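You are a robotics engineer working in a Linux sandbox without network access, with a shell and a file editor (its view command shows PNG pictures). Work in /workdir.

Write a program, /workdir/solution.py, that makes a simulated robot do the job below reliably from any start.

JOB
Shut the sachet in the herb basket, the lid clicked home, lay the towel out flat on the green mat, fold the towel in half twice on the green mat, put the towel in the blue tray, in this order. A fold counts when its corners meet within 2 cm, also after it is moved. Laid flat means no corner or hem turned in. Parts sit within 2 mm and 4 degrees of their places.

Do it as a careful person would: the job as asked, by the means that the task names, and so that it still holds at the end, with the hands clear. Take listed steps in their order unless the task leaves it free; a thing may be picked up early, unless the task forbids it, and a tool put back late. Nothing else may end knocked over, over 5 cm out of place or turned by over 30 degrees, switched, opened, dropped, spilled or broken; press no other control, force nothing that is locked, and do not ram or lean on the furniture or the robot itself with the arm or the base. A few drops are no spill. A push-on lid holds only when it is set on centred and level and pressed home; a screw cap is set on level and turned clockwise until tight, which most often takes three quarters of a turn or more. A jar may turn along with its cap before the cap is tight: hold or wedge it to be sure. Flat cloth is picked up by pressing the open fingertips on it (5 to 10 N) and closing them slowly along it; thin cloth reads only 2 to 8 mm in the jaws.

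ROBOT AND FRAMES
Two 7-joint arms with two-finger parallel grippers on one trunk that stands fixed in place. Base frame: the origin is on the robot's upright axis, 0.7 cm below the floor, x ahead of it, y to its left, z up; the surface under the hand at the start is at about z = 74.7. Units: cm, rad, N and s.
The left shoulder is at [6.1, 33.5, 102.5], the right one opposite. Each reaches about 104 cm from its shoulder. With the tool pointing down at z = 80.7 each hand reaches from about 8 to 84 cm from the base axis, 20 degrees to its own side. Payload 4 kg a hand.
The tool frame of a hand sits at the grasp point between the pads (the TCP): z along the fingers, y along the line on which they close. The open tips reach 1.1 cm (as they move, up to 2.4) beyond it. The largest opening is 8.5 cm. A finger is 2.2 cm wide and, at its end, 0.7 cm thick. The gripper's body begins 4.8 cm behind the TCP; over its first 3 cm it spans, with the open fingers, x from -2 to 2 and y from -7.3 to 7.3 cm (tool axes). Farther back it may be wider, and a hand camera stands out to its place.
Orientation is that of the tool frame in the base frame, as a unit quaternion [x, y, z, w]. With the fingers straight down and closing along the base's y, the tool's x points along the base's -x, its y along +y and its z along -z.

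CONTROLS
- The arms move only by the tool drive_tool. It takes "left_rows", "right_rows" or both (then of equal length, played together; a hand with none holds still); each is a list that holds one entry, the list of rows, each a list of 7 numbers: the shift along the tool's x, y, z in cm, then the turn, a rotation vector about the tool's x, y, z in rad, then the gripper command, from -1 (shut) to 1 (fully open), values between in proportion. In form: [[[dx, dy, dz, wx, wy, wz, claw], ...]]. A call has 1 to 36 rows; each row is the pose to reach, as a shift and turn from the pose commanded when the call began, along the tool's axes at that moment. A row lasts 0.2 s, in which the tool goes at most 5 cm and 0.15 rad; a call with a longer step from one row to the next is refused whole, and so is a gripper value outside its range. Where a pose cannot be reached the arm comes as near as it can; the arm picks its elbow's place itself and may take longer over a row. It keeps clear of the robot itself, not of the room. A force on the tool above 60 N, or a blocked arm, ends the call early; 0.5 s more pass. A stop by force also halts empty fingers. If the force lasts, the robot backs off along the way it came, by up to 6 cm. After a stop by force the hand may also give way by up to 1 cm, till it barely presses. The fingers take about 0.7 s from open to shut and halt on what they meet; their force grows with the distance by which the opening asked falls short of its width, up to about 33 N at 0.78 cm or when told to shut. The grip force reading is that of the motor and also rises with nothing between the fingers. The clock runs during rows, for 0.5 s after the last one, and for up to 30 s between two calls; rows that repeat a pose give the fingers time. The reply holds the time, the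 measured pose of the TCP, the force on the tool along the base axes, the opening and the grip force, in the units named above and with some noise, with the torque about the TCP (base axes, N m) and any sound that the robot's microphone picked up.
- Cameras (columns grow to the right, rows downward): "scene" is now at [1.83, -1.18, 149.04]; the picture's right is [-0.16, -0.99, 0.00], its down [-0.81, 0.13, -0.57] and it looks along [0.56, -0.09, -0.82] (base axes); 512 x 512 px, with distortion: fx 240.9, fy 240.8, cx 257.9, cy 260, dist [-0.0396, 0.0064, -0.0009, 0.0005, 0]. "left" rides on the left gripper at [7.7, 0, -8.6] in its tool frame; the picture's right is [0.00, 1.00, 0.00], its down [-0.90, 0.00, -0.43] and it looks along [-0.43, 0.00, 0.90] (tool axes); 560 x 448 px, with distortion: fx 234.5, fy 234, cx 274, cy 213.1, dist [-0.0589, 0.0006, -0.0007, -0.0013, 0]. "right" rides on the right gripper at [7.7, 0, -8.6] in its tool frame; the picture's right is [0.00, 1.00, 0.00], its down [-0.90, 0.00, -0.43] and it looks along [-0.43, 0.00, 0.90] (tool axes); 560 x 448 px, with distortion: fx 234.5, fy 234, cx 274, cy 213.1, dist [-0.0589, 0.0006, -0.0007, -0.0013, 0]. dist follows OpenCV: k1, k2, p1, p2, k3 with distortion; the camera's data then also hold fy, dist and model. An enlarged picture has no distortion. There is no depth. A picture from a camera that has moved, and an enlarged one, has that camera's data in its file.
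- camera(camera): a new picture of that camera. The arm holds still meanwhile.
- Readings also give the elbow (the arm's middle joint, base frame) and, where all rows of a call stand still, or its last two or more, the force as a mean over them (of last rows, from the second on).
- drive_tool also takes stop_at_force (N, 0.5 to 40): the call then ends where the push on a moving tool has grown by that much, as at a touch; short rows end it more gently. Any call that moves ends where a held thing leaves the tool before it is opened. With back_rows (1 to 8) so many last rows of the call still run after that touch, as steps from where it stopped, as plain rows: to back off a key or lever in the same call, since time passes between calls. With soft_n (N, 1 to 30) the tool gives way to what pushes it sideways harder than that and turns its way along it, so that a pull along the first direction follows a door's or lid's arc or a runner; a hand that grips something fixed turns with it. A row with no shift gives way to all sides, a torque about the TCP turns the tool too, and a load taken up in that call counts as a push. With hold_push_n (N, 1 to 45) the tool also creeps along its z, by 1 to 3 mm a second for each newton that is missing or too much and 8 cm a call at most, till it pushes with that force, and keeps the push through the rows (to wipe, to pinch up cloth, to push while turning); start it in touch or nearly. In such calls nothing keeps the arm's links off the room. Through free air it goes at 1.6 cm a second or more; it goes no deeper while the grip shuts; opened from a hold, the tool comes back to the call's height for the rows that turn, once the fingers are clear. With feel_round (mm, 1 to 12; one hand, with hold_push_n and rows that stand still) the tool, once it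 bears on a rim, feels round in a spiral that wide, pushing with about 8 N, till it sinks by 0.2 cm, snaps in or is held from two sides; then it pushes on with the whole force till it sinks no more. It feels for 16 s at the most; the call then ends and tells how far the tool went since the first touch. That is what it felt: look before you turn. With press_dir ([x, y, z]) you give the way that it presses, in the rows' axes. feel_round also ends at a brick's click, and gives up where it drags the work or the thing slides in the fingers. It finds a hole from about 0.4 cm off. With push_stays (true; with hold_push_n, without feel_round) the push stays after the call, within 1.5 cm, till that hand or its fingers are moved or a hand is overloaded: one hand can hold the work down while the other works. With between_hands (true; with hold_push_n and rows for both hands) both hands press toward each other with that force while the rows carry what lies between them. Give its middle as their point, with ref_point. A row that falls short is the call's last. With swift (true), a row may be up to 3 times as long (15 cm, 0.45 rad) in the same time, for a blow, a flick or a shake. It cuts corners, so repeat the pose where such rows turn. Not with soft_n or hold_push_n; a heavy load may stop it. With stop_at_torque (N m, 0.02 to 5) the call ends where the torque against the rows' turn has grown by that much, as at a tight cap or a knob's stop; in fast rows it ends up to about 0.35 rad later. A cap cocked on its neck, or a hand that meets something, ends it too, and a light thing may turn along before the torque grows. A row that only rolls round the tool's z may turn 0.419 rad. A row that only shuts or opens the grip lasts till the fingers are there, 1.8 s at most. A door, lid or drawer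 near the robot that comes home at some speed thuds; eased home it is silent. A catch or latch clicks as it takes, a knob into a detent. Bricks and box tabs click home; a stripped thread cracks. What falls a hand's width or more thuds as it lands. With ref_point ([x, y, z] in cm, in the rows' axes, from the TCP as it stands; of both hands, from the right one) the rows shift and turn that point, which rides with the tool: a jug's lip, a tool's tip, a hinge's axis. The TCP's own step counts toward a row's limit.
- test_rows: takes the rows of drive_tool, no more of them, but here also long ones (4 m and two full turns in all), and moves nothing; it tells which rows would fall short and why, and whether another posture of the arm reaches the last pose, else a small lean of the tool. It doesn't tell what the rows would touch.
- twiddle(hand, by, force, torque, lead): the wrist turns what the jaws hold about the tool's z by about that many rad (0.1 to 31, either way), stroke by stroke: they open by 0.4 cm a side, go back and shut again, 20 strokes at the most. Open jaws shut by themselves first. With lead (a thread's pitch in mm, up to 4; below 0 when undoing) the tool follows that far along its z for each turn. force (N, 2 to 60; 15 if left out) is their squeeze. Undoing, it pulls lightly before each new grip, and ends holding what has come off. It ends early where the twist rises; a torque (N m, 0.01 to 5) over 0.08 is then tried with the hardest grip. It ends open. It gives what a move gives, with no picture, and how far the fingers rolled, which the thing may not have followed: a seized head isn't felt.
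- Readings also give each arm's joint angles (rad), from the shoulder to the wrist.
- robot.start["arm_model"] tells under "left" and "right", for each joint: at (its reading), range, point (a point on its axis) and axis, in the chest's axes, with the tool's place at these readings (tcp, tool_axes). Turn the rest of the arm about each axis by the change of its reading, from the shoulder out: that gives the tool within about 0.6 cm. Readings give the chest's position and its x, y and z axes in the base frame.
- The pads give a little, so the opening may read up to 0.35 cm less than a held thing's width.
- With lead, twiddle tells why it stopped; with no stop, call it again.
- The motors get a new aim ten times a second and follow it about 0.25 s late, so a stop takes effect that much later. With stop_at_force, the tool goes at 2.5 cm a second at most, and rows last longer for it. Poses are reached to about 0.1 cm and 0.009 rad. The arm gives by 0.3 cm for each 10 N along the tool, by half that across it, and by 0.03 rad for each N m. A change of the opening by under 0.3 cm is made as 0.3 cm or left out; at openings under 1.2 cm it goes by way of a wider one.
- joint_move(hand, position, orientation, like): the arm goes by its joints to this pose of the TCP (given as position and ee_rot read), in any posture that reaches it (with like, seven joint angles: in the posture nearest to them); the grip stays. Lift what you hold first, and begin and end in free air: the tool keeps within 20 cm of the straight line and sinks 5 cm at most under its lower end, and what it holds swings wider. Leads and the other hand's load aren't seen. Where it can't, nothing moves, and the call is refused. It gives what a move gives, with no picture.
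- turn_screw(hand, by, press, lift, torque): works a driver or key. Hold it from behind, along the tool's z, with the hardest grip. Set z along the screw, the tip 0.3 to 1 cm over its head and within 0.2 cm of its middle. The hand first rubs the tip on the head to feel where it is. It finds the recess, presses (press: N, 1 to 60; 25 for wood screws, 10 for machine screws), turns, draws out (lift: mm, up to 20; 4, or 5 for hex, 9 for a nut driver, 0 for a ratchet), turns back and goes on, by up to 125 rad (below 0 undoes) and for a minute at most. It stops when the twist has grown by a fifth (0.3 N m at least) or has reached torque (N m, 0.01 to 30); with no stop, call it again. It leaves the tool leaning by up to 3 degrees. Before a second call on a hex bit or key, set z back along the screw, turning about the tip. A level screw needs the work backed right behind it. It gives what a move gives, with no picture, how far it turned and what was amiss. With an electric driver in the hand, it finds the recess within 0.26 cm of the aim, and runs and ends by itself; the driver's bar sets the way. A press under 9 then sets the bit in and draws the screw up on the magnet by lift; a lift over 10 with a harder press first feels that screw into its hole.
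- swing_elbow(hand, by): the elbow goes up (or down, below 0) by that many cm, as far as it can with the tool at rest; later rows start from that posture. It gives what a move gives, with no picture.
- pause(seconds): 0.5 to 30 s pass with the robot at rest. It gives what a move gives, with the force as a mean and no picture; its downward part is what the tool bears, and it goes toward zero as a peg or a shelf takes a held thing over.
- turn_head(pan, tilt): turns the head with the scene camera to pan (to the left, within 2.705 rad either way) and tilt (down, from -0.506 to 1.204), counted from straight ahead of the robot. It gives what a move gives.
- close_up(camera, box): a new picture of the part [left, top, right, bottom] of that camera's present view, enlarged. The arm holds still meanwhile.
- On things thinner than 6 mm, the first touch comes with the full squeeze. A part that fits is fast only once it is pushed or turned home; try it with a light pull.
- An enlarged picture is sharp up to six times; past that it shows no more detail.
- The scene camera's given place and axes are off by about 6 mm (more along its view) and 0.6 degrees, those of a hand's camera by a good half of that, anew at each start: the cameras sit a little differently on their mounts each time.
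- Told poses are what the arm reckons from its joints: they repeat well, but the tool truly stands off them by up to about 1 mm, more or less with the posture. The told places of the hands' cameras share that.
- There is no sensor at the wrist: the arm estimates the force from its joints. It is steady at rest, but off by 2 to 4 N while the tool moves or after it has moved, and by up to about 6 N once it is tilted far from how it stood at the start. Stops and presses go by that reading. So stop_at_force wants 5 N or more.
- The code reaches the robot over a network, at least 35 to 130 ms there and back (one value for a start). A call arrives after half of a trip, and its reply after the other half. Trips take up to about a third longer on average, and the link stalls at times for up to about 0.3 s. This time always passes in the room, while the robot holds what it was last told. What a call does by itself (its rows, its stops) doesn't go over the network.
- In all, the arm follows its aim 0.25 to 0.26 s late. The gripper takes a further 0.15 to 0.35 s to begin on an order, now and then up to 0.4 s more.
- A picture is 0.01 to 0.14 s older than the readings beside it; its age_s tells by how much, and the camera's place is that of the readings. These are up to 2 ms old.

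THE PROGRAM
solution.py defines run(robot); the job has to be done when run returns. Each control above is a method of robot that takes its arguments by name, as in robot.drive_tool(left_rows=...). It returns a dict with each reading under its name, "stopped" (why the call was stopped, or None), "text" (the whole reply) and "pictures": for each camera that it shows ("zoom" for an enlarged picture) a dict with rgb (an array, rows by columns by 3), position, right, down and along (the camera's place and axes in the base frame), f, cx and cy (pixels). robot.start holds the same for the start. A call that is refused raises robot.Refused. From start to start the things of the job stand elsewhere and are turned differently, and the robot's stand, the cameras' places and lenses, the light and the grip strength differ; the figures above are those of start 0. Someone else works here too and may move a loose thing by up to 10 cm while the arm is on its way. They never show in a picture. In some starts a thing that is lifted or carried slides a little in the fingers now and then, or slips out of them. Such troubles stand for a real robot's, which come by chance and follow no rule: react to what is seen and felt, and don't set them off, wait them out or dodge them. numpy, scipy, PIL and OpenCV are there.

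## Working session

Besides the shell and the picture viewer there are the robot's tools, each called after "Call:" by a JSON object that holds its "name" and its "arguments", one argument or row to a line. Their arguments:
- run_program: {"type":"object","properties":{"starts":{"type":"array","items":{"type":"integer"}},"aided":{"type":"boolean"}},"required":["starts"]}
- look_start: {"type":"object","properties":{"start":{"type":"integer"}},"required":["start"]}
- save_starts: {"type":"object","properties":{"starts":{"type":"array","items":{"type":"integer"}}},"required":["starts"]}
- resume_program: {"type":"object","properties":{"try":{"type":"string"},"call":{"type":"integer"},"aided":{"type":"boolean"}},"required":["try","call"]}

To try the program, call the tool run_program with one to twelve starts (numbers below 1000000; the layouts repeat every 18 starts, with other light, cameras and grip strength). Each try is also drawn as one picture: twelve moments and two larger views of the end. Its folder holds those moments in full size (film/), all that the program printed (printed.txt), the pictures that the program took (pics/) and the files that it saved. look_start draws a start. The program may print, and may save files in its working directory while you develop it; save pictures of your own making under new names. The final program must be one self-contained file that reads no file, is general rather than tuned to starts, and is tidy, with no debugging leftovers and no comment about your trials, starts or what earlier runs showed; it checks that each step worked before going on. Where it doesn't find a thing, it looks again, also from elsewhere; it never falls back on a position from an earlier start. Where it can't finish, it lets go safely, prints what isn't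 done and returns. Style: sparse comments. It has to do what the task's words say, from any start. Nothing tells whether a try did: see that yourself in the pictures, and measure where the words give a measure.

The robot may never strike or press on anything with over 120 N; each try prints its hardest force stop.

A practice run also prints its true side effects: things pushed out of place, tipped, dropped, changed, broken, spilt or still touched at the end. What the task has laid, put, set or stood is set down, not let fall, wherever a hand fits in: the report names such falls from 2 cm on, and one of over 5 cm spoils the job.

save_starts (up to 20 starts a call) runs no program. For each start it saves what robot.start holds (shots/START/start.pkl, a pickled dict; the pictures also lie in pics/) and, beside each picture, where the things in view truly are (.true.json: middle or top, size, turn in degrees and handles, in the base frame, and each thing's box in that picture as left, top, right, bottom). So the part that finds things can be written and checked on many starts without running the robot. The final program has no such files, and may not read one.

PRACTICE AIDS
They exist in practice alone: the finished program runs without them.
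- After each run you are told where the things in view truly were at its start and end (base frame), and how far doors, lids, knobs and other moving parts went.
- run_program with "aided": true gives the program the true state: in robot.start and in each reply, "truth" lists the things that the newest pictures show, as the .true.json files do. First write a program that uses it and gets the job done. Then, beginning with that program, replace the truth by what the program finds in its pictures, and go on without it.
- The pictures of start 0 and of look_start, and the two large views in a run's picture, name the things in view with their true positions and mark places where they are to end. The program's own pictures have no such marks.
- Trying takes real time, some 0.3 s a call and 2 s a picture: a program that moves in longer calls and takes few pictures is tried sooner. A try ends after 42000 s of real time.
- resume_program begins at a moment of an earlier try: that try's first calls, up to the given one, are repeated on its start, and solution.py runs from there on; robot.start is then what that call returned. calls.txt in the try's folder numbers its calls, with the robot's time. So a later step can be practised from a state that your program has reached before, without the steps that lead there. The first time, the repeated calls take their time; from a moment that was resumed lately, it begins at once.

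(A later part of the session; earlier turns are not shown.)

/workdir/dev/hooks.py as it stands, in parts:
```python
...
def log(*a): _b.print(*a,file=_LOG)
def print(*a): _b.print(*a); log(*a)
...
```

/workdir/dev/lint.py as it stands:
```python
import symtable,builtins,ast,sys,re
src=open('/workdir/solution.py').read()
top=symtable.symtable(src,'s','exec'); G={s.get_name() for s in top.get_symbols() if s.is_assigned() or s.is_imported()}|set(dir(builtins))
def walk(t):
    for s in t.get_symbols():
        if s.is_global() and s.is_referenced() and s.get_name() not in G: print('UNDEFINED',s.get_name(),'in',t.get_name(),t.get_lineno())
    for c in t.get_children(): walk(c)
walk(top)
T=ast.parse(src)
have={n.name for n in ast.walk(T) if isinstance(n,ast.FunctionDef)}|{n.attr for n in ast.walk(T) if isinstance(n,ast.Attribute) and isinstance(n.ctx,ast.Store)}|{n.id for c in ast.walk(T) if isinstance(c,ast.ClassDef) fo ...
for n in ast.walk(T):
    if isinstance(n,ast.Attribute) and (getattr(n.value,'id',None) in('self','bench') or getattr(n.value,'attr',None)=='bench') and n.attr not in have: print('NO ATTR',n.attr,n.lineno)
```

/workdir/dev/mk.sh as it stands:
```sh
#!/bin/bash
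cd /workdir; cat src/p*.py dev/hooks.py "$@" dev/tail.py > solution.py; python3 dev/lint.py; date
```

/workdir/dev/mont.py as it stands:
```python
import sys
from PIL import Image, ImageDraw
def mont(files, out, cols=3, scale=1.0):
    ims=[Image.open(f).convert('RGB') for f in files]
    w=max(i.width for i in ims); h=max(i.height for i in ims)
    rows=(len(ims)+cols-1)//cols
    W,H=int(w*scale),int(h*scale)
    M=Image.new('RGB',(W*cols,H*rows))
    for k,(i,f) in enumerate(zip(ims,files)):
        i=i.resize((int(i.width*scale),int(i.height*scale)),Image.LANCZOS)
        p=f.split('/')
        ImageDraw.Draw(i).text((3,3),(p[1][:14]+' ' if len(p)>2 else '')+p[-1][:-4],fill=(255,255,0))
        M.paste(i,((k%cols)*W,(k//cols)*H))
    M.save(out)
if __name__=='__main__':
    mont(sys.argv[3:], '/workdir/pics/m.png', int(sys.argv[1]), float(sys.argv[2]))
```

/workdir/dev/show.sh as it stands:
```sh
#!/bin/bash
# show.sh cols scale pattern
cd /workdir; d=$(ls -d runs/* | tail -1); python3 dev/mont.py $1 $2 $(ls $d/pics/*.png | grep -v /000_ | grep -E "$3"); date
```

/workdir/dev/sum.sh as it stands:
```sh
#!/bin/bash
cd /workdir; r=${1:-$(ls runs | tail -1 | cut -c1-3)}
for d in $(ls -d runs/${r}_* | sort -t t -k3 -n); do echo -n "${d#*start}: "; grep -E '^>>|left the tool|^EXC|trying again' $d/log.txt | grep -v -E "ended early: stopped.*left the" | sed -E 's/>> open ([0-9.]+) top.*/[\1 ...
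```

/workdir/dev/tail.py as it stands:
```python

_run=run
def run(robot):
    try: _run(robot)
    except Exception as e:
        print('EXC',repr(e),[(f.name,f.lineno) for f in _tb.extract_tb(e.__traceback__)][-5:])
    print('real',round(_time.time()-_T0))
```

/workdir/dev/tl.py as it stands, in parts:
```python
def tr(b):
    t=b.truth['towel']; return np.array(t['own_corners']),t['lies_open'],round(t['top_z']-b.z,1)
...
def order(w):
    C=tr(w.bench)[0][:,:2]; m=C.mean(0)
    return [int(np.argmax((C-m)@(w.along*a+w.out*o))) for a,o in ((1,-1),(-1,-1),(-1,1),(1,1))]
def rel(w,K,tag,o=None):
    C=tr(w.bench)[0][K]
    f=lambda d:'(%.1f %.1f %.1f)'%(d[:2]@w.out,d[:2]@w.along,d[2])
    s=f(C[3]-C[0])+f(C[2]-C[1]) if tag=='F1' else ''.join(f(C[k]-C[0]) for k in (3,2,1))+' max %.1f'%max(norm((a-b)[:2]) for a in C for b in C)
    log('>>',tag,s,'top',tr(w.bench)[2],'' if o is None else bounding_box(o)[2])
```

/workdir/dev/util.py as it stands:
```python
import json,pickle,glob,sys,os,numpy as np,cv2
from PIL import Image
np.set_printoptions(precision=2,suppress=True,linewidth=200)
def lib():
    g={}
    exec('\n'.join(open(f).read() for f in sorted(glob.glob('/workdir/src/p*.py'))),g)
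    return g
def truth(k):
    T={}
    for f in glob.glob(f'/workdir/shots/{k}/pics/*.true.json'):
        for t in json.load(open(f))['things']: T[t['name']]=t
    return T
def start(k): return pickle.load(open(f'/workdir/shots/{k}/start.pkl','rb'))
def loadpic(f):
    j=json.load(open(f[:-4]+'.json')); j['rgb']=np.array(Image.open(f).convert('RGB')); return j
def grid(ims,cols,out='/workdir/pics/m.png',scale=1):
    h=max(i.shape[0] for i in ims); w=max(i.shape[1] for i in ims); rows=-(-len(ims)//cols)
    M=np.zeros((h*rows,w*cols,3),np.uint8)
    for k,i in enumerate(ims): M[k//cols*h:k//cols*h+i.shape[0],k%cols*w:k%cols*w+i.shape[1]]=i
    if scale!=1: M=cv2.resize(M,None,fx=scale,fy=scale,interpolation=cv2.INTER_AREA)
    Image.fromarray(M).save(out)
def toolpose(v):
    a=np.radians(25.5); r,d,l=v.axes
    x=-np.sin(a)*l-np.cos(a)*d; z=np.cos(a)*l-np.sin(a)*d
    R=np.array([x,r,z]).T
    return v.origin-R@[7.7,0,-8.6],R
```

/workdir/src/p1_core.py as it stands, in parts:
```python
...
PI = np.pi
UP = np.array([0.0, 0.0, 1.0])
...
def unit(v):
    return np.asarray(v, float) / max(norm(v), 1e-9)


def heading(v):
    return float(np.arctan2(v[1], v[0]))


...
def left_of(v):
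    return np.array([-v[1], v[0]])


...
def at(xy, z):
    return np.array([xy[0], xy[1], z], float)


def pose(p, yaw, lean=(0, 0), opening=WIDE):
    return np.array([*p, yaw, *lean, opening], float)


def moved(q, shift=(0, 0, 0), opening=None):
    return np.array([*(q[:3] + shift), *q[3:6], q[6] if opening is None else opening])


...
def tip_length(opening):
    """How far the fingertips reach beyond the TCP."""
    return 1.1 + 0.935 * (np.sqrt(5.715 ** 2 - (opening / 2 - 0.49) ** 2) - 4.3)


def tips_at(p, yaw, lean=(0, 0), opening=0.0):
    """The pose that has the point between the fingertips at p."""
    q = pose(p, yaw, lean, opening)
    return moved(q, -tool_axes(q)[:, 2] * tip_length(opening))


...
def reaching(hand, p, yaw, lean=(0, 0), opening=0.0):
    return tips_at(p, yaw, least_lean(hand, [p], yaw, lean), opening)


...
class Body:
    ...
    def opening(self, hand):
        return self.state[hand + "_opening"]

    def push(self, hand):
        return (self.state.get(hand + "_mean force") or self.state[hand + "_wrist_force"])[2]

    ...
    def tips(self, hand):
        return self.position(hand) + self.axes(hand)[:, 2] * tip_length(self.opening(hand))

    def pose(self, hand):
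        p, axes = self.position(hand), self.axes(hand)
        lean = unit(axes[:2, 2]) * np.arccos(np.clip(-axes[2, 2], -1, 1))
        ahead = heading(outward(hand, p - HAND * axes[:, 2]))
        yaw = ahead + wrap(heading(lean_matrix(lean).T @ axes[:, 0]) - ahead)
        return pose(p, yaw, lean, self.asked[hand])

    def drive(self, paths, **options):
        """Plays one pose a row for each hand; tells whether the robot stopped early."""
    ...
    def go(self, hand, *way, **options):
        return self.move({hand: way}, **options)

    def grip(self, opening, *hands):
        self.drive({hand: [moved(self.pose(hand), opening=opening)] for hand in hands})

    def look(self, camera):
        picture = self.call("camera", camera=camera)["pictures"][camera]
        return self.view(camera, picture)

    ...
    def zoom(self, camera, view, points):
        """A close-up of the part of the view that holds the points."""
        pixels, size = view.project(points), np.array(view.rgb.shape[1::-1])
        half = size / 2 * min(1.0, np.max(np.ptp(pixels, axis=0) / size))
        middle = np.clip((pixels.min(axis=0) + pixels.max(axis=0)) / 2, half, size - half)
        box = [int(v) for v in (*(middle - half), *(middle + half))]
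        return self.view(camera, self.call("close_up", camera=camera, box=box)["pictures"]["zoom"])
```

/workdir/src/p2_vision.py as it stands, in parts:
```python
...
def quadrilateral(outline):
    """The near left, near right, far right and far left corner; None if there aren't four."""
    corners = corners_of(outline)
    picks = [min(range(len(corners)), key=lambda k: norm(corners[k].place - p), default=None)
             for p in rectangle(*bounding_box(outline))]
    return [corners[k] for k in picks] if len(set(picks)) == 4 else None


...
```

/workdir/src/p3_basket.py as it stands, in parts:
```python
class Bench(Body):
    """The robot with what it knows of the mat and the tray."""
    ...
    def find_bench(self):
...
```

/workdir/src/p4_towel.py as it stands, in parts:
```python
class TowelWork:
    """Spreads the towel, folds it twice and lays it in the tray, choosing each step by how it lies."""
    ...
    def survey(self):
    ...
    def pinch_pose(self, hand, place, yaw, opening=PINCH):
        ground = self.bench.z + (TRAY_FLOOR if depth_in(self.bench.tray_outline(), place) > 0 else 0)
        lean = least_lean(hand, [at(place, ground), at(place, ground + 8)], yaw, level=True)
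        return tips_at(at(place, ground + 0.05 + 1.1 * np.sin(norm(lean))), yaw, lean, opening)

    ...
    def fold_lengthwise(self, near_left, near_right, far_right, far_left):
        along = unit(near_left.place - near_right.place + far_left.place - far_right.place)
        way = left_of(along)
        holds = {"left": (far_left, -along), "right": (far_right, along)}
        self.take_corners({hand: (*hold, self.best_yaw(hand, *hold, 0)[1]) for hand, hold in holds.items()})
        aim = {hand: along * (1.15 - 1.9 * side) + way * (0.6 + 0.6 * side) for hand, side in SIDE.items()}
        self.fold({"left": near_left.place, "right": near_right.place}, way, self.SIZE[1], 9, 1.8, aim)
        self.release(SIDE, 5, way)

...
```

Call:
{"name": "run_program", "arguments": {
  "starts": [0,3,4,5,6,10,12,14],
  "aided": true
}}

```text
start 0: the program ran to its end; ended at 288 s after 129 calls; force stops 0; side effects: none; picture: runs/036_start0/film.png
truly, at the start (base frame, cm): herb sachet middle [60.9, -36.9, 76.7], turned -93.0 degrees; basket lid middle [61.1, -29.1, 76.5], turned -93.0 degrees; towel middle [52.4, 12.3, 77.1], its own corners [[62.6, 17.8, 77.7], [58.8, 6.2, 75.0], [58.5, 8.2, 75.6], [40.7, 23.3, 75.0]], 26% lying open; green mat top [67.2, -9.9, 74.7], turned -93.0 degrees; return tray top [48.0, -36.0, 75.1], turned -93.0 degrees; blue tray middle [48.0, -36.0, 76.5], turned -93.0 degrees; herb basket middle [60.8, -44.3, 77.3], turned -93.0 degrees
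truly, at the end (base frame, cm): herb sachet middle [60.9, -36.9, 76.7], turned -93.0 degrees; basket lid middle [61.1, -29.1, 76.5], turned -93.0 degrees; towel middle [59.9, 14.4, 76.1], its own corners [[59.3, 36.7, 76.5], [62.6, 21.0, 75.0], [61.0, 1.0, 75.0], [67.4, 11.3, 75.1]], 33% lying open; green mat top [67.2, -9.9, 74.7], turned -93.0 degrees; return tray top [48.0, -36.0, 75.1], turned -93.0 degrees; blue tray middle [48.0, -36.0, 76.5], turned -93.0 degrees; herb basket middle [60.8, -44.3, 77.3], turned -93.0 degrees
real 1079

start 3: the program ran to its end; ended at 285 s after 126 calls; force stops 0; side effects: none; picture: runs/036_start3/film.png
truly, at the start (base frame, cm): herb sachet middle [73.7, -30.9, 75.3], turned -76.0 degrees; basket lid middle [71.6, -23.4, 75.0], turned -76.0 degrees; towel middle [51.8, 21.3, 75.4], its own corners [[63.2, 22.2, 73.6], [58.4, 14.3, 73.6], [55.8, 15.3, 75.2], [49.5, 33.4, 73.5]], 27% lying open; green mat top [71.9, -3.2, 73.3], turned -76.0 degrees; return tray top [61.0, -33.8, 73.7], turned -76.0 degrees; blue tray middle [61.0, -33.8, 75.0], turned -76.0 degrees; herb basket middle [75.7, -38.0, 75.9], turned -76.0 degrees
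truly, at the end (base frame, cm): herb sachet middle [73.7, -30.9, 75.3], turned -76.0 degrees; basket lid middle [71.6, -23.4, 75.0], turned -76.0 degrees; towel middle [59.4, 15.4, 74.2], its own corners [[57.4, 10.4, 73.6], [59.3, -8.8, 73.8], [63.6, 20.8, 73.6], [62.6, 39.5, 73.7]], 60% lying open; green mat top [71.9, -3.2, 73.3], turned -76.0 degrees; return tray top [61.0, -33.8, 73.7], turned -76.0 degrees; blue tray middle [61.0, -33.8, 75.0], turned -76.0 degrees
real 996

start 4: the program ran to its end; ended at 257 s after 115 calls; force stops 0; side effects: none; picture: runs/036_start4/film.png
truly, at the start (base frame, cm): herb sachet middle [60.4, -33.5, 76.7], turned -103.0 degrees; basket lid middle [62.0, -25.9, 76.4], turned -103.0 degrees; towel middle [59.0, 21.9, 77.0], its own corners [[70.1, 23.7, 77.0], [65.2, 14.4, 75.0], [65.2, 15.7, 75.5], [53.0, 33.9, 75.0]], 25% lying open; green mat top [71.5, -8.1, 74.7], turned -103.0 degrees; return tray top [47.8, -30.3, 75.1], turned -103.0 degrees; blue tray middle [47.8, -30.3, 76.4], turned -103.0 degrees; herb basket middle [58.9, -40.8, 77.3], turned -103.0 degrees
truly, at the end (base frame, cm): herb sachet middle [60.4, -33.5, 76.7], turned -103.0 degrees; basket lid middle [62.0, -25.9, 76.4], turned -103.0 degrees; towel middle [61.8, 13.6, 75.8], its own corners [[59.0, 19.9, 75.0], [66.0, 36.8, 75.4], [64.2, 6.9, 75.0], [54.9, -8.7, 75.2]], 55% lying open; green mat top [71.5, -8.1, 74.7], turned -103.0 degrees; return tray top [47.8, -30.3, 75.1], turned -103.0 degrees; blue tray middle [47.8, -30.3, 76.4], turned -103.0 degrees; herb basket middle [58.9, -40.8, 77.3], turned -103.0 degrees; knurled nut middle [50.7, -78.8, 83.8], turned -103.0 degrees; pump head middle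 [49.7, -82.9, 81.5], turned -103.0 degrees
#65 t=150.1 | L [65.69, 37.16, 83.84] F[-1.2, -1.3, 1.5] o=0.05 g=0.1 | R [50.62, -4.39, 83.88] F[2.0, -0.2, 1.3] o=0.65 g=16.5 stopped in row 3 (left hand): the held thing left the tool
#76 t=172.0 | L [65.39, 37.16, 83.84] F[-1.3, 0.4, -1.1] o=0.36 g=22.5 | R [47.32, -4.8, 83.98] F[0.8, -1.0, -1.5] o=0.0 g=18.3 stopped in row 3 (right hand): the held thing left the tool
real 792

start 5: the program ran to its end; ended at 202 s after 106 calls; force stops 0; side effects: none; picture: runs/036_start5/film.png
truly, at the start (base frame, cm): herb sachet middle [65.0, -36.1, 76.5], turned -7.0 degrees; basket lid middle [57.3, -35.3, 76.2], turned -7.0 degrees; towel middle [41.6, 4.1, 76.8], its own corners [[51.3, 8.1, 75.5], [48.9, -1.1, 74.8], [48.0, 0.7, 77.5], [35.2, 16.4, 75.1]], 24% lying open; green mat top [70.6, -17.7, 74.5], turned -76.0 degrees; return tray top [63.2, -48.9, 74.9], turned -7.0 degrees; blue tray middle [63.2, -48.9, 76.2], turned -7.0 degrees; herb basket middle [72.4, -36.8, 77.1], turned -7.0 degrees
truly, at the end (base frame, cm): herb sachet middle [65.0, -36.1, 76.5], turned -7.0 degrees; basket lid middle [57.3, -35.3, 76.2], turned -7.0 degrees; towel middle [49.6, 11.0, 76.2], its own corners [[41.2, 11.3, 77.2], [45.0, 10.1, 76.9], [44.1, 18.9, 74.8], [42.2, 20.3, 75.5]], 24% lying open; green mat top [70.6, -17.7, 74.5], turned -76.0 degrees; return tray top [63.2, -48.9, 74.9], turned -7.0 degrees; blue tray middle [63.2, -48.9, 76.2], turned -7.0 degrees
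flat after 5
real 730

start 6: the program ran to its end; ended at 217 s after 101 calls; force stops 0; side effects: face towel is still touched; picture: runs/036_start6/film.png
truly, at the start (base frame, cm): herb sachet middle [46.9, -44.9, 76.3], turned 144.0 degrees; basket lid middle [53.3, -49.3, 76.1], turned 144.0 degrees; towel middle [44.7, 14.6, 76.5], its own corners [[56.0, 16.6, 74.7], [50.7, 7.1, 74.6], [49.8, 9.5, 77.7], [41.0, 28.4, 74.6]], 27% lying open; green mat top [67.0, -8.7, 74.3], turned -84.0 degrees; return tray top [54.9, -34.6, 74.7], turned 144.0 degrees; herb basket middle [40.8, -40.6, 76.9], turned 144.0 degrees; blue tray middle [54.9, -34.6, 76.1], turned 144.0 degrees
truly, at the end (base frame, cm): herb sachet middle [46.9, -44.9, 76.3], turned 144.0 degrees; basket lid middle [53.3, -49.3, 76.1], turned 144.0 degrees; towel middle [51.0, 13.3, 75.1], its own corners [[42.2, -2.8, 75.6], [44.2, -3.5, 75.1], [46.5, 32.7, 74.6], [45.2, 33.7, 76.0]], 48% lying open; green mat top [67.0, -8.7, 74.3], turned -84.0 degrees; return tray top [54.9, -34.6, 74.7], turned 144.0 degrees; herb basket middle [40.8, -40.6, 76.9], turned 144.0 degrees; blue tray middle [54.9, -34.6, 76.1], turned 144.0 degrees
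flat after 5
EXC Trouble("the fingers didn't get both layers") [('run', 1026), ('run', 1022), ('fold_across', 949)]
real 822

start 10: the program ran to its end; ended at 220 s after 113 calls; force stops 0; side effects: none; picture: runs/036_start10/film.png
truly, at the start (base frame, cm): herb sachet middle [68.1, -17.1, 76.5], turned -79.0 degrees; basket lid middle [66.4, -9.5, 76.3], turned -79.0 degrees; towel middle [49.7, 31.7, 76.7], its own corners [[61.1, 35.8, 74.8], [57.0, 25.4, 74.8], [54.9, 27.5, 76.5], [44.2, 45.5, 74.8]], 26% lying open; green mat top [67.7, 10.6, 74.5], turned -79.0 degrees; return tray top [55.3, -19.4, 74.9], turned -79.0 degrees; blue tray middle [55.3, -19.4, 76.3], turned -79.0 degrees; herb basket middle [69.8, -24.3, 77.1], turned -79.0 degrees
truly, at the end (base frame, cm): herb sachet middle [68.1, -17.1, 76.5], turned -79.0 degrees; basket lid middle [66.4, -9.5, 76.3], turned -79.0 degrees; towel middle [39.9, 34.4, 76.1], its own corners [[31.3, 38.0, 77.5], [35.3, 33.3, 77.0], [33.7, 42.8, 74.8], [32.3, 43.7, 74.8]], 25% lying open; green mat top [67.7, 10.6, 74.5], turned -79.0 degrees; return tray top [55.3, -19.4, 74.9], turned -79.0 degrees
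flat after 5
real 809

start 12: the program ran to its end; ended at 303 s after 136 calls; force stops 0; side effects: none; picture: runs/036_start12/film.png
truly, at the start (base frame, cm): herb sachet middle [56.0, -35.4, 75.9], turned -88.0 degrees; basket lid middle [55.5, -27.6, 75.7], turned -88.0 degrees; towel middle [43.5, 17.4, 76.1], its own corners [[55.0, 16.8, 74.2], [48.9, 9.2, 74.2], [47.0, 11.0, 76.3], [42.7, 30.1, 74.2]], 27% lying open; green mat top [60.1, -7.9, 74.0], turned -88.0 degrees; return tray top [43.0, -35.5, 74.3], turned -88.0 degrees; blue tray middle [43.0, -35.5, 75.7], turned -88.0 degrees; herb basket middle [56.5, -42.7, 76.5], turned -88.0 degrees
truly, at the end (base frame, cm): herb sachet middle [56.0, -35.4, 75.9], turned -88.0 degrees; basket lid middle [55.5, -27.6, 75.7], turned -88.0 degrees; towel middle [44.9, 22.0, 75.5], its own corners [[38.4, 30.8, 74.7], [39.2, 30.2, 74.2], [45.0, 18.0, 76.3], [36.8, 24.3, 77.5]], 23% lying open; green mat top [60.1, -7.9, 74.0], turned -88.0 degrees; return tray top [43.0, -35.5, 74.3], turned -88.0 degrees; blue tray middle [43.0, -35.5, 75.7], turned -88.0 degrees; herb basket middle [56.5, -42.7, 76.5], turned -88.0 degrees
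flat after 7
real 1189

start 14: the program ran to its end; ended at 209 s after 103 calls; force stops 0; side effects: face towel is still touched; picture: runs/036_start14/film.png
truly, at the start (base frame, cm): herb sachet middle [60.2, -30.2, 75.5], turned -85.0 degrees; basket lid middle [59.3, -22.4, 75.3], turned -85.0 degrees; towel middle [38.9, 26.6, 75.7], its own corners [[48.9, 31.5, 76.9], [45.5, 20.4, 73.8], [45.3, 23.4, 75.3], [30.2, 37.5, 74.0]], 26% lying open; green mat top [62.9, -2.5, 73.5], turned -85.0 degrees; return tray top [47.2, -31.0, 73.9], turned -85.0 degrees; blue tray middle [47.2, -31.0, 75.3], turned -85.0 degrees; herb basket middle [61.0, -37.5, 76.1], turned -85.0 degrees
truly, at the end (base frame, cm): herb sachet middle [60.2, -30.2, 75.5], turned -85.0 degrees; basket lid middle [59.3, -22.4, 75.3], turned -85.0 degrees; towel middle [51.9, 27.5, 77.8], its own corners [[45.6, 36.1, 73.8], [44.8, 37.4, 75.6], [46.1, 28.0, 85.2], [48.0, 28.1, 82.4]], 23% lying open; green mat top [62.9, -2.5, 73.5], turned -85.0 degrees; return tray top [47.2, -31.0, 73.9], turned -85.0 degrees; blue tray middle [47.2, -31.0, 75.3], turned -85.0 degrees; herb basket middle [61.0, -37.5, 76.1], turned -85.0 degrees
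flat after 5
EXC Trouble("the towel isn't where it was") [('run', 1022), ('fold_across', 950), ('fold', 928), ('cn', 996), ('corner_near', 762)]
real 752
```

```bash
cd /workdir && dev/sum.sh
```

```text
0: [0.26] l3 [0.55] l1+5.6 [0.32] l3+3.4 [0.61] l1+3.0 [0.39] l3+2.0 [0.45] l3+3.9 r1+10.5 EMPTY [0.58] l3 r1 EMPTY [0.58] l0 [0.33] l2+5.6 EMPTY [0.33] 
3: [0.27] l2+10.4 [0.37] l2 r0 [0.47] l1 [0.46] l1 r3 EMPTY [0.46] l3 [0.62] l3 r1 EMPTY [0.62] l1 [0.58] l1 r3 EMPTY [0.57] l3 [0.6] 
4: [0.25] l3 [0.52] l1+4.8 [0.55] l3 [0.63] l3 r1 SLIP [0.64] l3 r1 SLIP [0.64] l1+7.2 MOVED [0.64] l2+15.3 MOVED [0.64] l1 [0.55] l1 r3 EMPTY [0.55] 
5: [0.24] l0+3.5 [0.44] l2 [0.51] l2 r1+8.9 MOVED [0.51] l2 r0 [0.59] l3 r0 [0.99] l3 r0 F1 (-1.8 1.4 1.1)(-4.3 2.3 0.0) top 2.3 [41.35 17.32] F2 (-1.9 1.4 0.7)(-2.9 -7.6 2.4)(0.9 -8.8 2.1) max 10.6 top 5.7 [18.79 17.54] 
6: [0.27] l0+6.2 [0.39] l3 [0.49] l3 r1+6.7 EMPTY [0.49] l3+4.3 r1 [0.55] l3 r0 [1.0] l3 r0 F1 (-1.5 0.9 1.4)(-2.1 1.2 0.9) top 2.1 [41.28 15.87] EXC Trouble("the fingers didn't get both layers") [('run', 1026), ('run', 1022), ('fold_across', 949)] 
10: [0.26] l3 [0.41] l0 [0.55] l2 [0.47] l2+3.4 r0 [0.56] l2 r1 [1.0] l3 r0 F1 (-1.5 0.8 0.0)(-2.0 1.4 1.2) top 2.1 [40.48 15.78] F2 (-1.4 0.9 0.0)(-2.4 -4.8 2.7)(1.6 -9.5 2.2) max 10.8 top 6.7 [18.81 16.87] 
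12: [0.27] l2+8.8 [0.44] l2+9.6 r0 [0.37] l2+9.6 [0.5] l0 [0.44] l0 r2+3.4 [0.59] l0 r3 [0.91] l1 r2 [1.0] l0 r3 F1 (-0.9 0.5 0.4)(-2.0 1.5 1.1) top 2.1 [40.88 16.01] F2 (-0.9 0.5 0.5)(-1.8 -6.1 3.3)(7.0 -11.6 2.1) max 14.4 top 5.8 [18.1 17.22] 
14: [0.26] l3 [0.51] l3 r1+2.2 EMPTY [0.52] l3+2.2 r1+2.3 EMPTY [0.53] l1+9.5 [0.43] l1+2.4 r2+2.2 [1.0] l1+3.2 r2+2.6 F1 (-1.0 1.0 1.8)(-2.2 1.4 0.7) top 2.3 [42.18 16.29] MOVED 
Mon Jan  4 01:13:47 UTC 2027
```

```bash
cd /workdir && python3 dev/corn.py 6 52 4.6 $(for s in 5 10 12; do ls runs/036_start$s/pics/*zoom.png | tail -3; done; for s in 14; do ls runs/036_start$s/pics/*zoom.png | tail -3; done;  for s in 0 4; do ls runs/036_start$s/pics/*zoom.png | sed -n 4,6p; done); grep -h -A22 "^flat after" runs/036_start10/log.txt | cut -c1-200 | grep -v close_up; grep -h -A12 ">> F1" runs/036_start10/log.txt | cut -c1-200 | tail -9
```

```text
flat after 5
>> take l:c3+0.6 r:c0+0.3
#87 t=182.4 | L [62.35, 37.45, 85.64] F[0.8, 0.5, -1.9] o=3.5 g=0.0 | R [61.71, -1.93, 85.81] F[-1.6, -1.4, -0.7] o=3.57 g=0.1
#88 camera left ([[61.5, 4.3, 74.8], [32.6, 4.8, 74.8], [32.6, 43.9, 75.1], [61.9, 43.9, 75.6]], 1.0, 75.6)
corner left 3 err [ 0.16 -0.09] prior [ 0.44 -0.44] h 1.1 flaw 0.4 tips [62.33 37.45 83.35]
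#89 camera right ([[61.5, 4.3, 74.8], [32.6, 4.8, 74.8], [32.6, 43.9, 75.1], [61.9, 43.9, 75.6]], 1.0, 75.6)
corner right 0 err [ 0.19 -0.22] prior [ 0.29 -0.15] h 0.3 flaw 0.5 tips [61.72 -1.94 83.53]
#90 t=183.7 | L [60.69, 41.86, 80.83] F[1.6, 1.4, -1.6] o=3.5 g=0.0 | R [60.46, 6.0, 80.82] F[-0.3, 0.8, 0.1] o=3.57 g=0.1
#91 t=185.9 | L [60.86, 41.95, 77.12] F[2.3, 1.3, 5.5] o=3.53 g=0.5 | R [60.46, 6.02, 77.14] F[-1.3, -1.3, 5.9] o=3.57 g=0.6
#92 t=188.3 | L [60.87, 41.96, 77.24] F[1.25, 1.7, 6.93] o=0.49 g=27.5 | R [60.42, 6.13, 77.23] F[-1.12, -0.34, 5.92] o=0.46 g=26.8
#93 t=191.3 | L [37.99, 42.51, 84.74] F[0.7, 0.5, -2.3] o=0.46 g=26.7 | R [39.34, 7.17, 84.92] F[0.0, 0.2, 0.4] o=0.46 g=26.9
#94 camera left ([[39.9, 5.5, 82.7], [33.9, 4.5, 74.8], [33.9, 44.3, 75.2], [38.3, 44.1, 83.2]], 0.48, 83.8)
corner left 2 err [-0.06 -0.02] prior [-1.14 -0.95] h 0.7 flaw 0.5 tips [38.54 42.51 82.39]
#95 camera right ([[39.9, 5.5, 82.7], [33.9, 4.5, 74.8], [33.9, 44.3, 75.2], [38.3, 44.1, 83.2]], 0.48, 83.8)
corner right 1 err [-0.07 -0.51] prior [-1.11  0.11] h 0.3 flaw 0.8 tips [39.9   7.16 82.57]
#96 t=193.0 | L [34.72, 43.63, 78.61] F[2.0, 0.2, -0.9] o=0.46 g=26.8 | R [36.05, 7.14, 78.59] F[-0.8, 1.2, 2.1] o=0.46 g=26.8
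#97 t=194.6 | L [34.68, 43.65, 78.64] F[1.66, 1.17, -0.61] o=5.05 g=0.0 | R [36.01, 7.02, 78.6] F[-0.19, -0.66, 1.16] o=4.98 g=0.1
#98 t=195.5 | L [33.72, 43.65, 81.19] F[-0.1, 0.9, -1.5] o=5.05 g=0.2 | R [35.06, 7.07, 81.0] F[-0.5, 0.0, 0.3] o=5.02 g=0.0
#99 t=200.5 | L [33.02, 50.16, 103.91] F[-0.3, 1.7, -1.4] o=8.51 g=0.2 | R [33.15, -49.85, 104.16] F[-1.1, -0.9, 0.0] o=8.51 g=0.0
#100 camera scene ([[31.3, 6.1, 76.0], [33.3, 4.7, 74.8], [33.7, 44.4, 74.8], [32.2, 45.2, 74.8]], 0.52, 76.6)
>> F1 (-1.5 0.8 0.0)(-2.0 1.4 1.2) top 2.1 [40.48 15.78]
#102 t=204.4 | L [27.74, 4.35, 85.97] F[1.5, -0.3, -1.0] o=3.5 g=0.1
#104 t=206.0 | L [39.24, 8.65, 77.79] F[0.5, 0.1, -1.1] o=4.79 g=0.1
#105 t=209.3 | L [39.32, 8.5, 77.54] F[-0.7, 2.32, 7.87] o=0.76 g=19.7
#106 t=213.4 | L [38.97, 34.91, 88.65] F[-0.2, 2.0, -2.8] o=0.72 g=17.9
#107 camera left ([[34.0, 29.5, 84.9], [37.3, 28.6, 83.3], [33.6, 42.8, 74.8], [32.1, 43.6, 74.8]], 0.24, 88.9)
corner left 3 err [ 0.18 -0.13] prior [0.27 0.78] h 0.3 flaw 0.9 tips [38.99 34.35 86.29]
#108 t=215.1 | L [38.8, 39.7, 79.79] F[1.0, 0.3, 1.9] o=0.68 g=17.3
#109 t=217.0 | L [38.84, 39.72, 79.76] F[1.69, 0.29, 1.65] o=7.56 g=0.1
#110 t=218.0 | L [38.63, 45.77, 81.33] F[2.4, 0.9, 0.0] o=7.56 g=0.0
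#111 t=220.1 | L [33.04, 49.91, 104.02] F[1.7, 0.6, -0.3] o=8.36 g=0.0
```

View /workdir/pics/m.png

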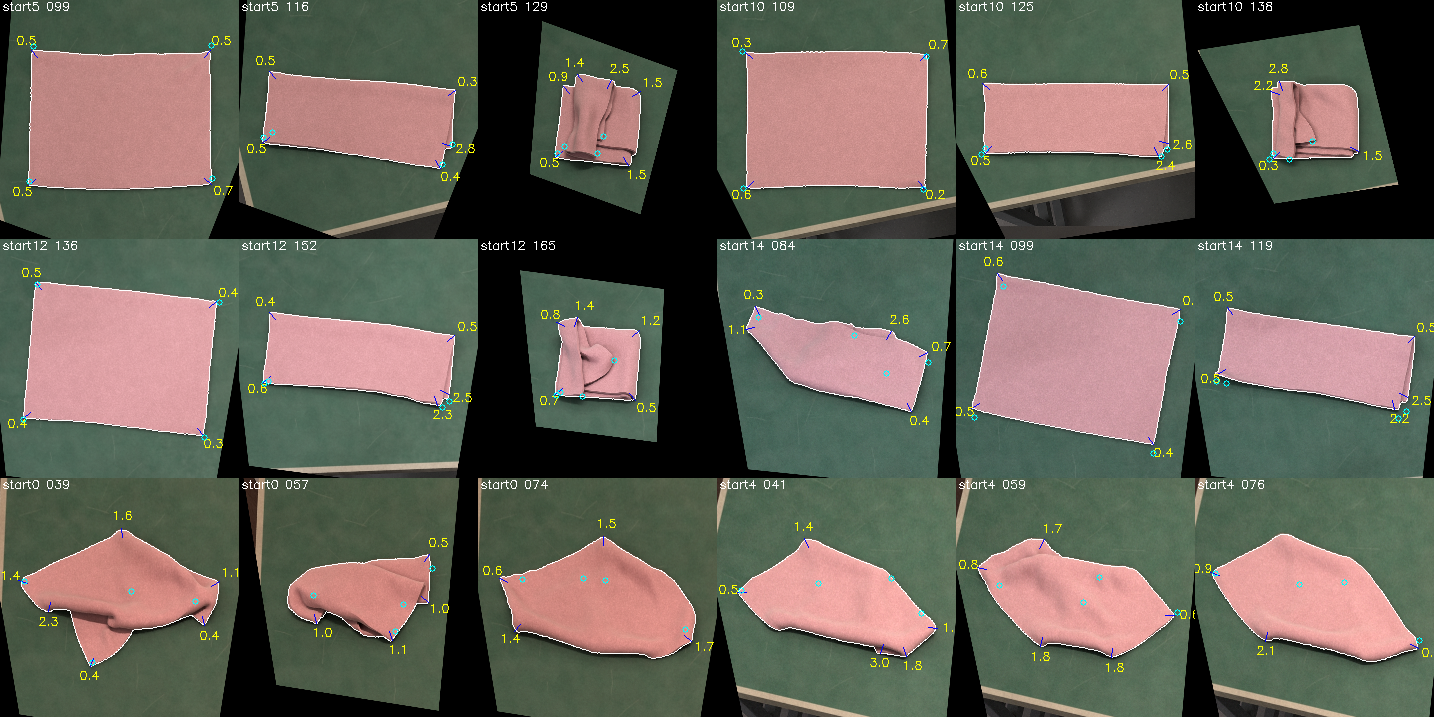

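```bash
cd /workdir && python3 dev/mont.py 3 0.8 $(ls runs/036_start10/pics/*left.png | tail -3 | sed -n '1p;3p') $(ls runs/036_start14/pics/*left.png | tail -1); python3 -c "import mujoco" ; for f in 8 9 10 11; do grep -h -E "pinch2|W=|c=" dev/e$f.py | cut -c1-160; done; grep -h -E "^towel|rel" runs/00[89]_start0/printed.txt runs/010_start0/printed.txt | cut -c1-130 | head -14
```

```text
    pinch2(b, {'left': (A+n*6-e*1.0, R)}, z, w=3.6, depth=0.0)
    W=arc(b.p('left'),B+n*6+e*3.5,z,0.2,2.4,14)
    c=np.array(t['centre'])
    pinch2(b, {'left': (A+n*6-e*2.0, R)}, z, w=3.6, depth=0.0)
    W=arc(b.p('left'),B+n*6+e*3.0,z,0.2,2.6,14)
    c=np.array(t['centre'])
    c=np.array([40.3,28.3])+OFF
    c=np.array([47.0,8.6+IN])
towel ([[41.3, -9.7, 75.1], [40.6, -9.9, 75.7], [40.9, 29.6, 76.4], [41.7, 29.9, 75.0]], 0.5, 76.8) 129
towel ([[40.7, -8.4, 75.1], [40.0, -8.6, 75.7], [42.5, 29.6, 78.5], [43.1, 30.5, 76.0]], 0.49, 78.5) 153
towel ([[40.7, -8.3, 75.1], [40.0, -8.5, 75.7], [41.3, 11.4, 91.7], [42.6, 12.7, 90.2]], 0.29, 91.7) 172
towel ([[40.6, -8.4, 75.0], [40.1, -8.6, 75.7], [41.4, -7.2, 79.5], [42.6, -5.3, 78.2]], 0.24, 80.3) 187
towel ([[40.6, -8.4, 75.0], [40.1, -8.6, 75.7], [41.4, -7.2, 79.5], [42.6, -5.3, 78.2]], 0.24, 80.3) 189
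towel ([[38.8, 9.0, 75.1], [38.3, 8.7, 75.7], [38.8, 32.0, 99.5], [40.0, 33.4, 98.4]], 0.32, 99.5) 214
towel ([[38.8, 9.0, 75.1], [38.3, 8.7, 75.7], [38.8, 32.0, 99.5], [40.0, 33.4, 98.4]], 0.31, 99.5) 247
towel ([[38.8, 9.0, 75.1], [38.3, 8.7, 75.7], [38.8, 32.0, 99.5], [40.0, 33.4, 98.4]], 0.31, 99.5) 247
towel ([[38.8, 9.0, 75.1], [38.3, 8.7, 75.7], [38.8, 32.0, 99.5], [40.0, 33.4, 98.4]], 0.32, 99.5) 267
towel ([[38.8, 9.0, 75.1], [38.3, 8.7, 75.7], [38.8, 32.0, 99.5], [40.0, 33.4, 98.4]], 0.31, 99.5) 284
towel ([[38.8, 9.0, 75.1], [38.3, 8.7, 75.7], [38.8, 32.0, 99.5], [40.0, 33.4, 98.4]], 0.31, 99.5) 299
towel ([[41.3, -9.7, 75.1], [40.6, -9.9, 75.7], [40.9, 29.6, 76.4], [41.7, 29.9, 75.0]], 0.5, 76.8) 1
towel ([[41.0, -8.5, 75.1], [40.6, -8.6, 75.7], [41.9, 30.3, 76.4], [42.3, 30.0, 75.1]], 0.49, 77.0) 16
towel ([[41.0, -8.3, 75.1], [40.6, -8.5, 75.7], [41.7, -3.2, 83.2], [37.9, 10.1, 75.0]], 0.31, 85.6) 39
```

View /workdir/pics/m.png

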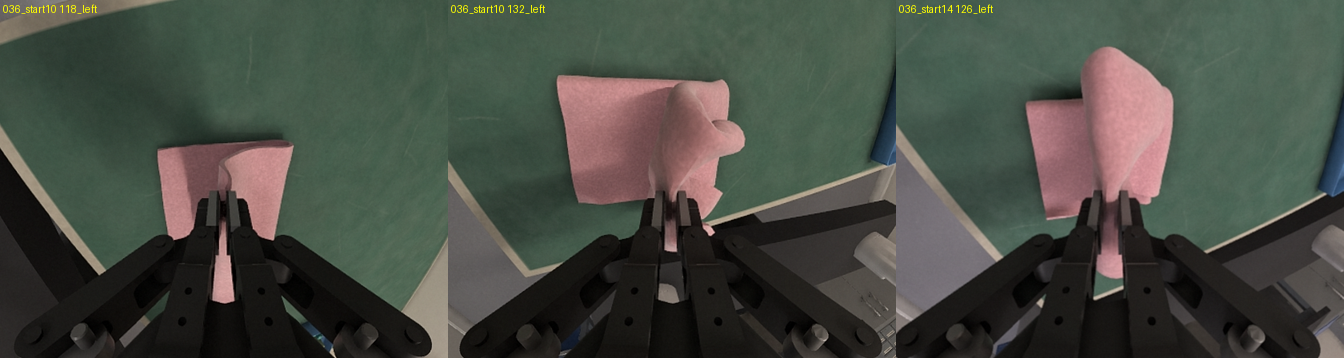

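```bash
cd /workdir && python3 - <<'E'
p=open('src/p4_towel.py').read()
p=p.replace("along * (1.15 - 1.9 * side) + way * (0.6 + 0.6 * side)","-1.9 * side * along - 0.9 * way")
open('src/p4_towel.py','w').write(p)
E
cat > dev/res.sh <<'E'
#!/bin/bash
# res.sh run_dir script : build with the calibration of that run
cd /workdir; python3 - $1 > dev/_cal.py <<'P'
import re,sys
l=re.search(r'^z (.*)',open(f'/workdir/runs/{sys.argv[1]}/log.txt').read(),re.M)[1]
v=[float(x) for x in re.findall(r'-?[\d.]+',l)]
print(f'''def resume(robot):
    b=Bench(robot); b.z={v[0]}; b.mount_error['left']=np.array({v[1:4]}); b.mount_error['right']=np.array({v[4:7]})
    log('z',round(b.z,2),b.mount_error['left'],b.mount_error['right'])
    b.find_bench(); return b,TowelWork(b)
def snap(b,r=16,c=None):
    v=b.look('scene'); c=b.truth['towel']['centre'] if c is None else c
    b.zoom('scene',v,[np.add(c,d) for d in itertools.product((-r,r),(-r,r),(0,))])
''')
P
shift; dev/mk.sh dev/tl.py dev/_cal.py "$@"
E
chmod +x dev/res.sh; cat > dev/t3.py <<'E'
def run(robot):
    b,w=resume(robot); o=w.survey(); K=order(w); print(K)
    w.fold_lengthwise(*quadrilateral(o)); o=w.survey(); rel(w,K,'F1',o)
E
grep -B3 "^flat after" runs/036_start6/log.txt | cut -c1-150; dev/res.sh 036_start6 dev/t3.py
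```

```text
#81 camera scene ([[71.4, -7.4, 74.7], [42.4, -4.8, 75.4], [46.2, 34.6, 75.2], [75.4, 31.8, 74.6]], 1.0, 75.4)
#82 close_up scene ([[71.4, -7.4, 74.7], [42.4, -4.8, 75.4], [46.2, 34.6, 75.2], [75.4, 31.8, 74.6]], 1.0, 75.4)
>> open 1.0 top 1.1 area 1.01 sides [39.97 29.36 39.98 29.53] bulge [0.84 0.35 0.45 0.42] flaw [0.38 0.77 0.62 0.8 ] true [39.4  29.12 39.58 29.34]
flat after 5
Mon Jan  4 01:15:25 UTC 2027
```

Call:
{"name": "resume_program", "arguments": {
  "try": "036_start6",
  "call": 80,
  "aided": true
}}

```text
start 6: the program ran to its end; ended at 208 s after 18 calls; force stops 0; side effects: none; picture: runs/037_start6/film.png
truly, at the start (base frame, cm): herb sachet middle [46.9, -44.9, 76.3], turned 144.0 degrees; basket lid middle [53.3, -49.3, 76.1], turned 144.0 degrees; towel middle [44.7, 14.6, 76.5], its own corners [[56.0, 16.6, 74.7], [50.7, 7.1, 74.6], [49.8, 9.5, 77.7], [41.0, 28.4, 74.6]], 27% lying open; green mat top [67.0, -8.7, 74.3], turned -84.0 degrees; return tray top [54.9, -34.6, 74.7], turned 144.0 degrees; herb basket middle [40.8, -40.6, 76.9], turned 144.0 degrees; blue tray middle [54.9, -34.6, 76.1], turned 144.0 degrees
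truly, at the end (base frame, cm): herb sachet middle [46.9, -44.9, 76.3], turned 144.0 degrees; basket lid middle [53.3, -49.3, 76.1], turned 144.0 degrees; towel middle [52.5, 14.3, 75.0], its own corners [[44.1, -4.3, 76.2], [43.6, -4.7, 74.8], [47.9, 34.7, 75.1], [47.9, 34.7, 76.0]], 52% lying open; green mat top [67.0, -8.7, 74.3], turned -84.0 degrees; return tray top [54.9, -34.6, 74.7], turned 144.0 degrees; herb basket middle [40.8, -40.6, 76.9], turned 144.0 degrees; blue tray middle [54.9, -34.6, 76.1], turned 144.0 degrees
[2, 1, 0, 3]
real 696
```

```bash
cd /workdir && tail -4 runs/037_start6/log.txt | cut -c1-200
```

```text
#17 camera scene ([[44.1, -4.3, 76.2], [43.6, -4.7, 74.8], [47.9, 34.7, 75.1], [47.9, 34.7, 76.0]], 0.52, 76.3)
#18 close_up scene ([[44.1, -4.3, 76.2], [43.6, -4.7, 74.8], [47.9, 34.7, 75.1], [47.9, 34.7, 76.0]], 0.52, 76.3)
>> F1 (0.0 0.0 0.9)(0.5 0.4 1.4) top 2.0 [40.76 16.04]
real 696
```

```bash
cd /workdir && tail -2 runs/037_start6/calls.txt; cat > dev/t4.py <<'E'
def run(robot):
    b,w=resume(robot); K=[2,1,0,3]; h='left'
    C=tr(b)[0][K][:,:2]; way=unit(C[0]-C[1]); out=-left_of(way); yaw=heading(out)
    def st(tag):
        snap(b,9,b.tips(h)-UP*2); D=tr(b)[0][K]-b.tips(h)
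        print(tag,b.opening(h),b.push(h),*['(%.1f %.1f %.1f)'%(d[:2]@out,d[:2]@way,d[2]) for d in D[[1,2,0]]])
    q=w.pinch_pose(h,C[1]+OUT*out+(INNER-W/2)*way,yaw,W)
    b.go(h,moved(q,UP*8),moved(q,UP*1.5)); b.go(h,moved(q,UP*DZ),step=0.4)
    if PIN:
        q=b.pose(h); b.drive({h:[moved(q,at(way*(W-x)/2,tip_length(x)-tip_length(W)),x) for x in np.linspace(W,1.5,8)]}); b.grip(0,h)
    else: b.drive({h:[moved(b.pose(h),opening=x) for x in (W/2+.5,0)]})
    st('pinch')
    g=b.tips(h)[:2]
    for part in (range(1,5),range(5,7),range(7,9)):
        T=tr(b)[0][K[0]][:2]; flap=39.7-(T-g)@way; end=T+(AIM-flap)*way+OUT*out; P=[]
        for k in part:
            u=(1-np.cos(PI*k/8))/4+k/16
            P.append(reaching(h,at(g+(end-g)*u,b.z+0.2+(H-0.2)*u+13*abs(np.sin(PI*k/8))**0.8),yaw,-way*TILT*max(0,k-2)/6))
        b.go(h,*P,step=3)
        if k!=6: st(f'arc{k} flap {flap:.1f}')
    b.grip(REL,h); st('open')
    b.go(h,moved(b.pose(h),at(6*way,1.5)),step=1.5); o=w.survey(); rel(w,K,'F2',o); print(open('log.txt').read().split('>>')[-1])
E
echo "OUT,INNER,W,DZ,PIN,AIM,H,TILT,REL=6,4.2,5.0,0.05,0,-0.9,2.8,0.5,6" > dev/_p.py; dev/res.sh 036_start6 dev/_p.py dev/t4.py
```

```text
97 207.9 s camera
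98 208.2 s close_up
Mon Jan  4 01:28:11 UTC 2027
```

Call:
{"name": "resume_program", "arguments": {
  "try": "037_start6",
  "call": 96,
  "aided": true
}}

```text
start 6: the program ran to its end; ended at 233 s after 21 calls; force stops 0; side effects: none; picture: runs/038_start6/film.png
truly, at the start (base frame, cm): herb sachet middle [46.9, -44.9, 76.3], turned 144.0 degrees; basket lid middle [53.3, -49.3, 76.1], turned 144.0 degrees; towel middle [44.7, 14.6, 76.5], its own corners [[56.0, 16.6, 74.7], [50.7, 7.1, 74.6], [49.8, 9.5, 77.7], [41.0, 28.4, 74.6]], 27% lying open; green mat top [67.0, -8.7, 74.3], turned -84.0 degrees; return tray top [54.9, -34.6, 74.7], turned 144.0 degrees; herb basket middle [40.8, -40.6, 76.9], turned 144.0 degrees; blue tray middle [54.9, -34.6, 76.1], turned 144.0 degrees
truly, at the end (base frame, cm): herb sachet middle [46.9, -44.9, 76.3], turned 144.0 degrees; basket lid middle [53.3, -49.3, 76.1], turned 144.0 degrees; towel middle [53.1, 21.3, 75.7], its own corners [[48.9, 32.8, 76.0], [44.8, 16.7, 77.1], [47.4, 32.7, 75.0], [47.4, 32.8, 76.0]], 27% lying open; green mat top [67.0, -8.7, 74.3], turned -84.0 degrees; return tray top [54.9, -34.6, 74.7], turned 144.0 degrees; herb basket middle [40.8, -40.6, 76.9], turned 144.0 degrees; blue tray middle [54.9, -34.6, 76.1], turned 144.0 degrees
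pinch 0.48 10.34 (-4.6 -3.1 0.4) (-4.7 -0.8 3.1) (-6.6 35.9 0.2)
arc4 flap 3.8 0.45 -0.3 (-4.9 -3.8 0.5) (-5.4 0.3 2.4) (-6.3 20.2 -13.6)
arc8 flap 3.8 0.38 1.9 (-6.9 -11.5 0.1) (-5.5 1.9 0.6) (-6.1 4.7 -2.0)
open 6.08 1.19 (-6.9 -11.7 -0.5) (-5.1 3.2 0.3) (-6.1 4.4 -2.5)
 F2 (-0.0 0.1 1.0)(1.5 0.2 1.0)(-1.0 -16.2 2.1) max 16.6 top 5.1 [21.54 17.19]

real 208
```

```bash
cd /workdir && dev/show.sh 5 0.58 zoom
```

```text
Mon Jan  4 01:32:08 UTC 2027
```

View /workdir/pics/m.png

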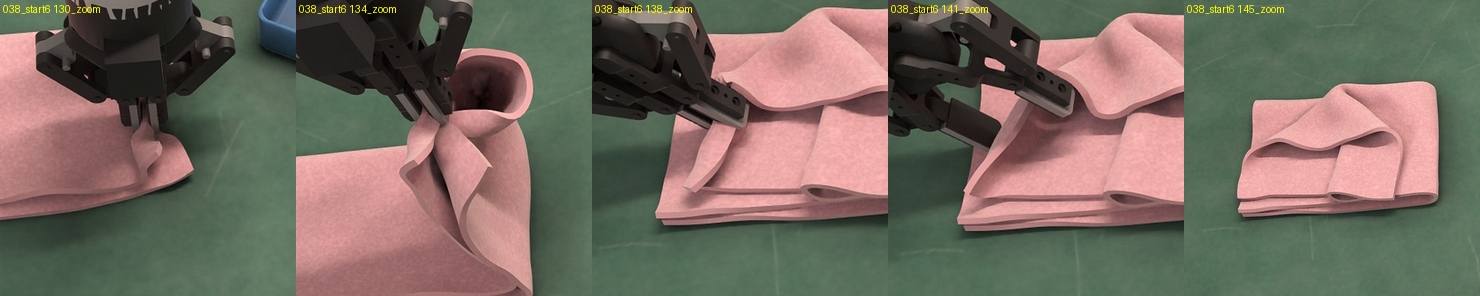

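```bash
cd /workdir && python3 - <<'E'
p=open('dev/t4.py').read()
a=p.index("    q=w.pinch_pose"); b=p.index("    st('pinch')")
p=p[:a]+'''    S=at(C[1]+OUT*out+INNER*way,b.z+PH+DZ)
    def pp(x):
        a=np.arcsin(PH/(x+0.7)); u=at(way*np.cos(a),np.sin(a))
        return tips_at(S-u*x/2,yaw,way*a,x)
    b.go(h,moved(pp(W),UP*8),moved(pp(W),UP*1.5)); b.go(h,pp(W),step=0.4); print('push',b.push(h))
    b.drive({h:[pp(x) for x in np.arange(W,WE-.01,-0.4)]}); st('mid'); b.grip(0,h)
'''+p[b:]
p=p.replace("    g=b.tips","    if b.opening(h)<0.6: return\n    g=b.tips")
open('dev/t4.py','w').write(p)
E
echo "OUT,INNER,W,DZ,PH,WE,AIM,H,TILT,REL=6,4.2,5.2,-0.05,0.8,1.6,-0.9,2.8,0.5,5" > dev/_p.py; dev/res.sh 036_start6 dev/_p.py dev/t4.py
```

```text
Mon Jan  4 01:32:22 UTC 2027
```

Call:
{"name": "resume_program", "arguments": {
  "try": "037_start6",
  "call": 96,
  "aided": true
}}

```text
start 6: the program ran to its end; ended at 231 s after 23 calls; force stops 0; side effects: none; picture: runs/039_start6/film.png
truly, at the start (base frame, cm): herb sachet middle [46.9, -44.9, 76.3], turned 144.0 degrees; basket lid middle [53.3, -49.3, 76.1], turned 144.0 degrees; towel middle [44.7, 14.6, 76.5], its own corners [[56.0, 16.6, 74.7], [50.7, 7.1, 74.6], [49.8, 9.5, 77.7], [41.0, 28.4, 74.6]], 27% lying open; green mat top [67.0, -8.7, 74.3], turned -84.0 degrees; return tray top [54.9, -34.6, 74.7], turned 144.0 degrees; herb basket middle [40.8, -40.6, 76.9], turned 144.0 degrees; blue tray middle [54.9, -34.6, 76.1], turned 144.0 degrees
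truly, at the end (base frame, cm): herb sachet middle [46.9, -44.9, 76.3], turned 144.0 degrees; basket lid middle [53.3, -49.3, 76.1], turned 144.0 degrees; towel middle [53.6, 23.6, 75.5], its own corners [[48.9, 34.2, 76.4], [47.7, 32.5, 76.5], [47.6, 34.1, 74.9], [47.5, 34.2, 75.8]], 27% lying open; green mat top [67.0, -8.7, 74.3], turned -84.0 degrees; return tray top [54.9, -34.6, 74.7], turned 144.0 degrees; herb basket middle [40.8, -40.6, 76.9], turned 144.0 degrees; blue tray middle [54.9, -34.6, 76.1], turned 144.0 degrees
push 0.5
mid 1.57 0.4 (-4.8 -3.3 -0.2) (-5.3 -2.2 2.4) (-6.0 35.8 0.3)
pinch 0.9 2.6 (-4.5 -3.4 -0.3) (-5.1 -1.9 2.8) (-6.2 35.5 0.1)
arc4 flap 4.2 0.77 -0.6 (-5.2 -2.2 0.1) (-5.7 0.1 1.9) (-6.0 20.4 -13.5)
arc8 flap 4.3 0.77 1.8 (-5.2 -2.1 1.1) (-5.7 1.0 1.1) (-6.2 5.2 -2.1)
open 4.96 1.36 (-5.7 3.3 -0.1) (-5.0 4.3 0.8) (-6.1 5.0 -2.4)
 F2 (-0.1 0.1 0.9)(1.3 0.2 1.5)(0.3 -1.6 1.6) max 2.1 top 3.8 [21.45 17.44]

real 124
```

```bash
cd /workdir && dev/show.sh 6 0.5 zoom
```

```text
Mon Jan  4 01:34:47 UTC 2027
```

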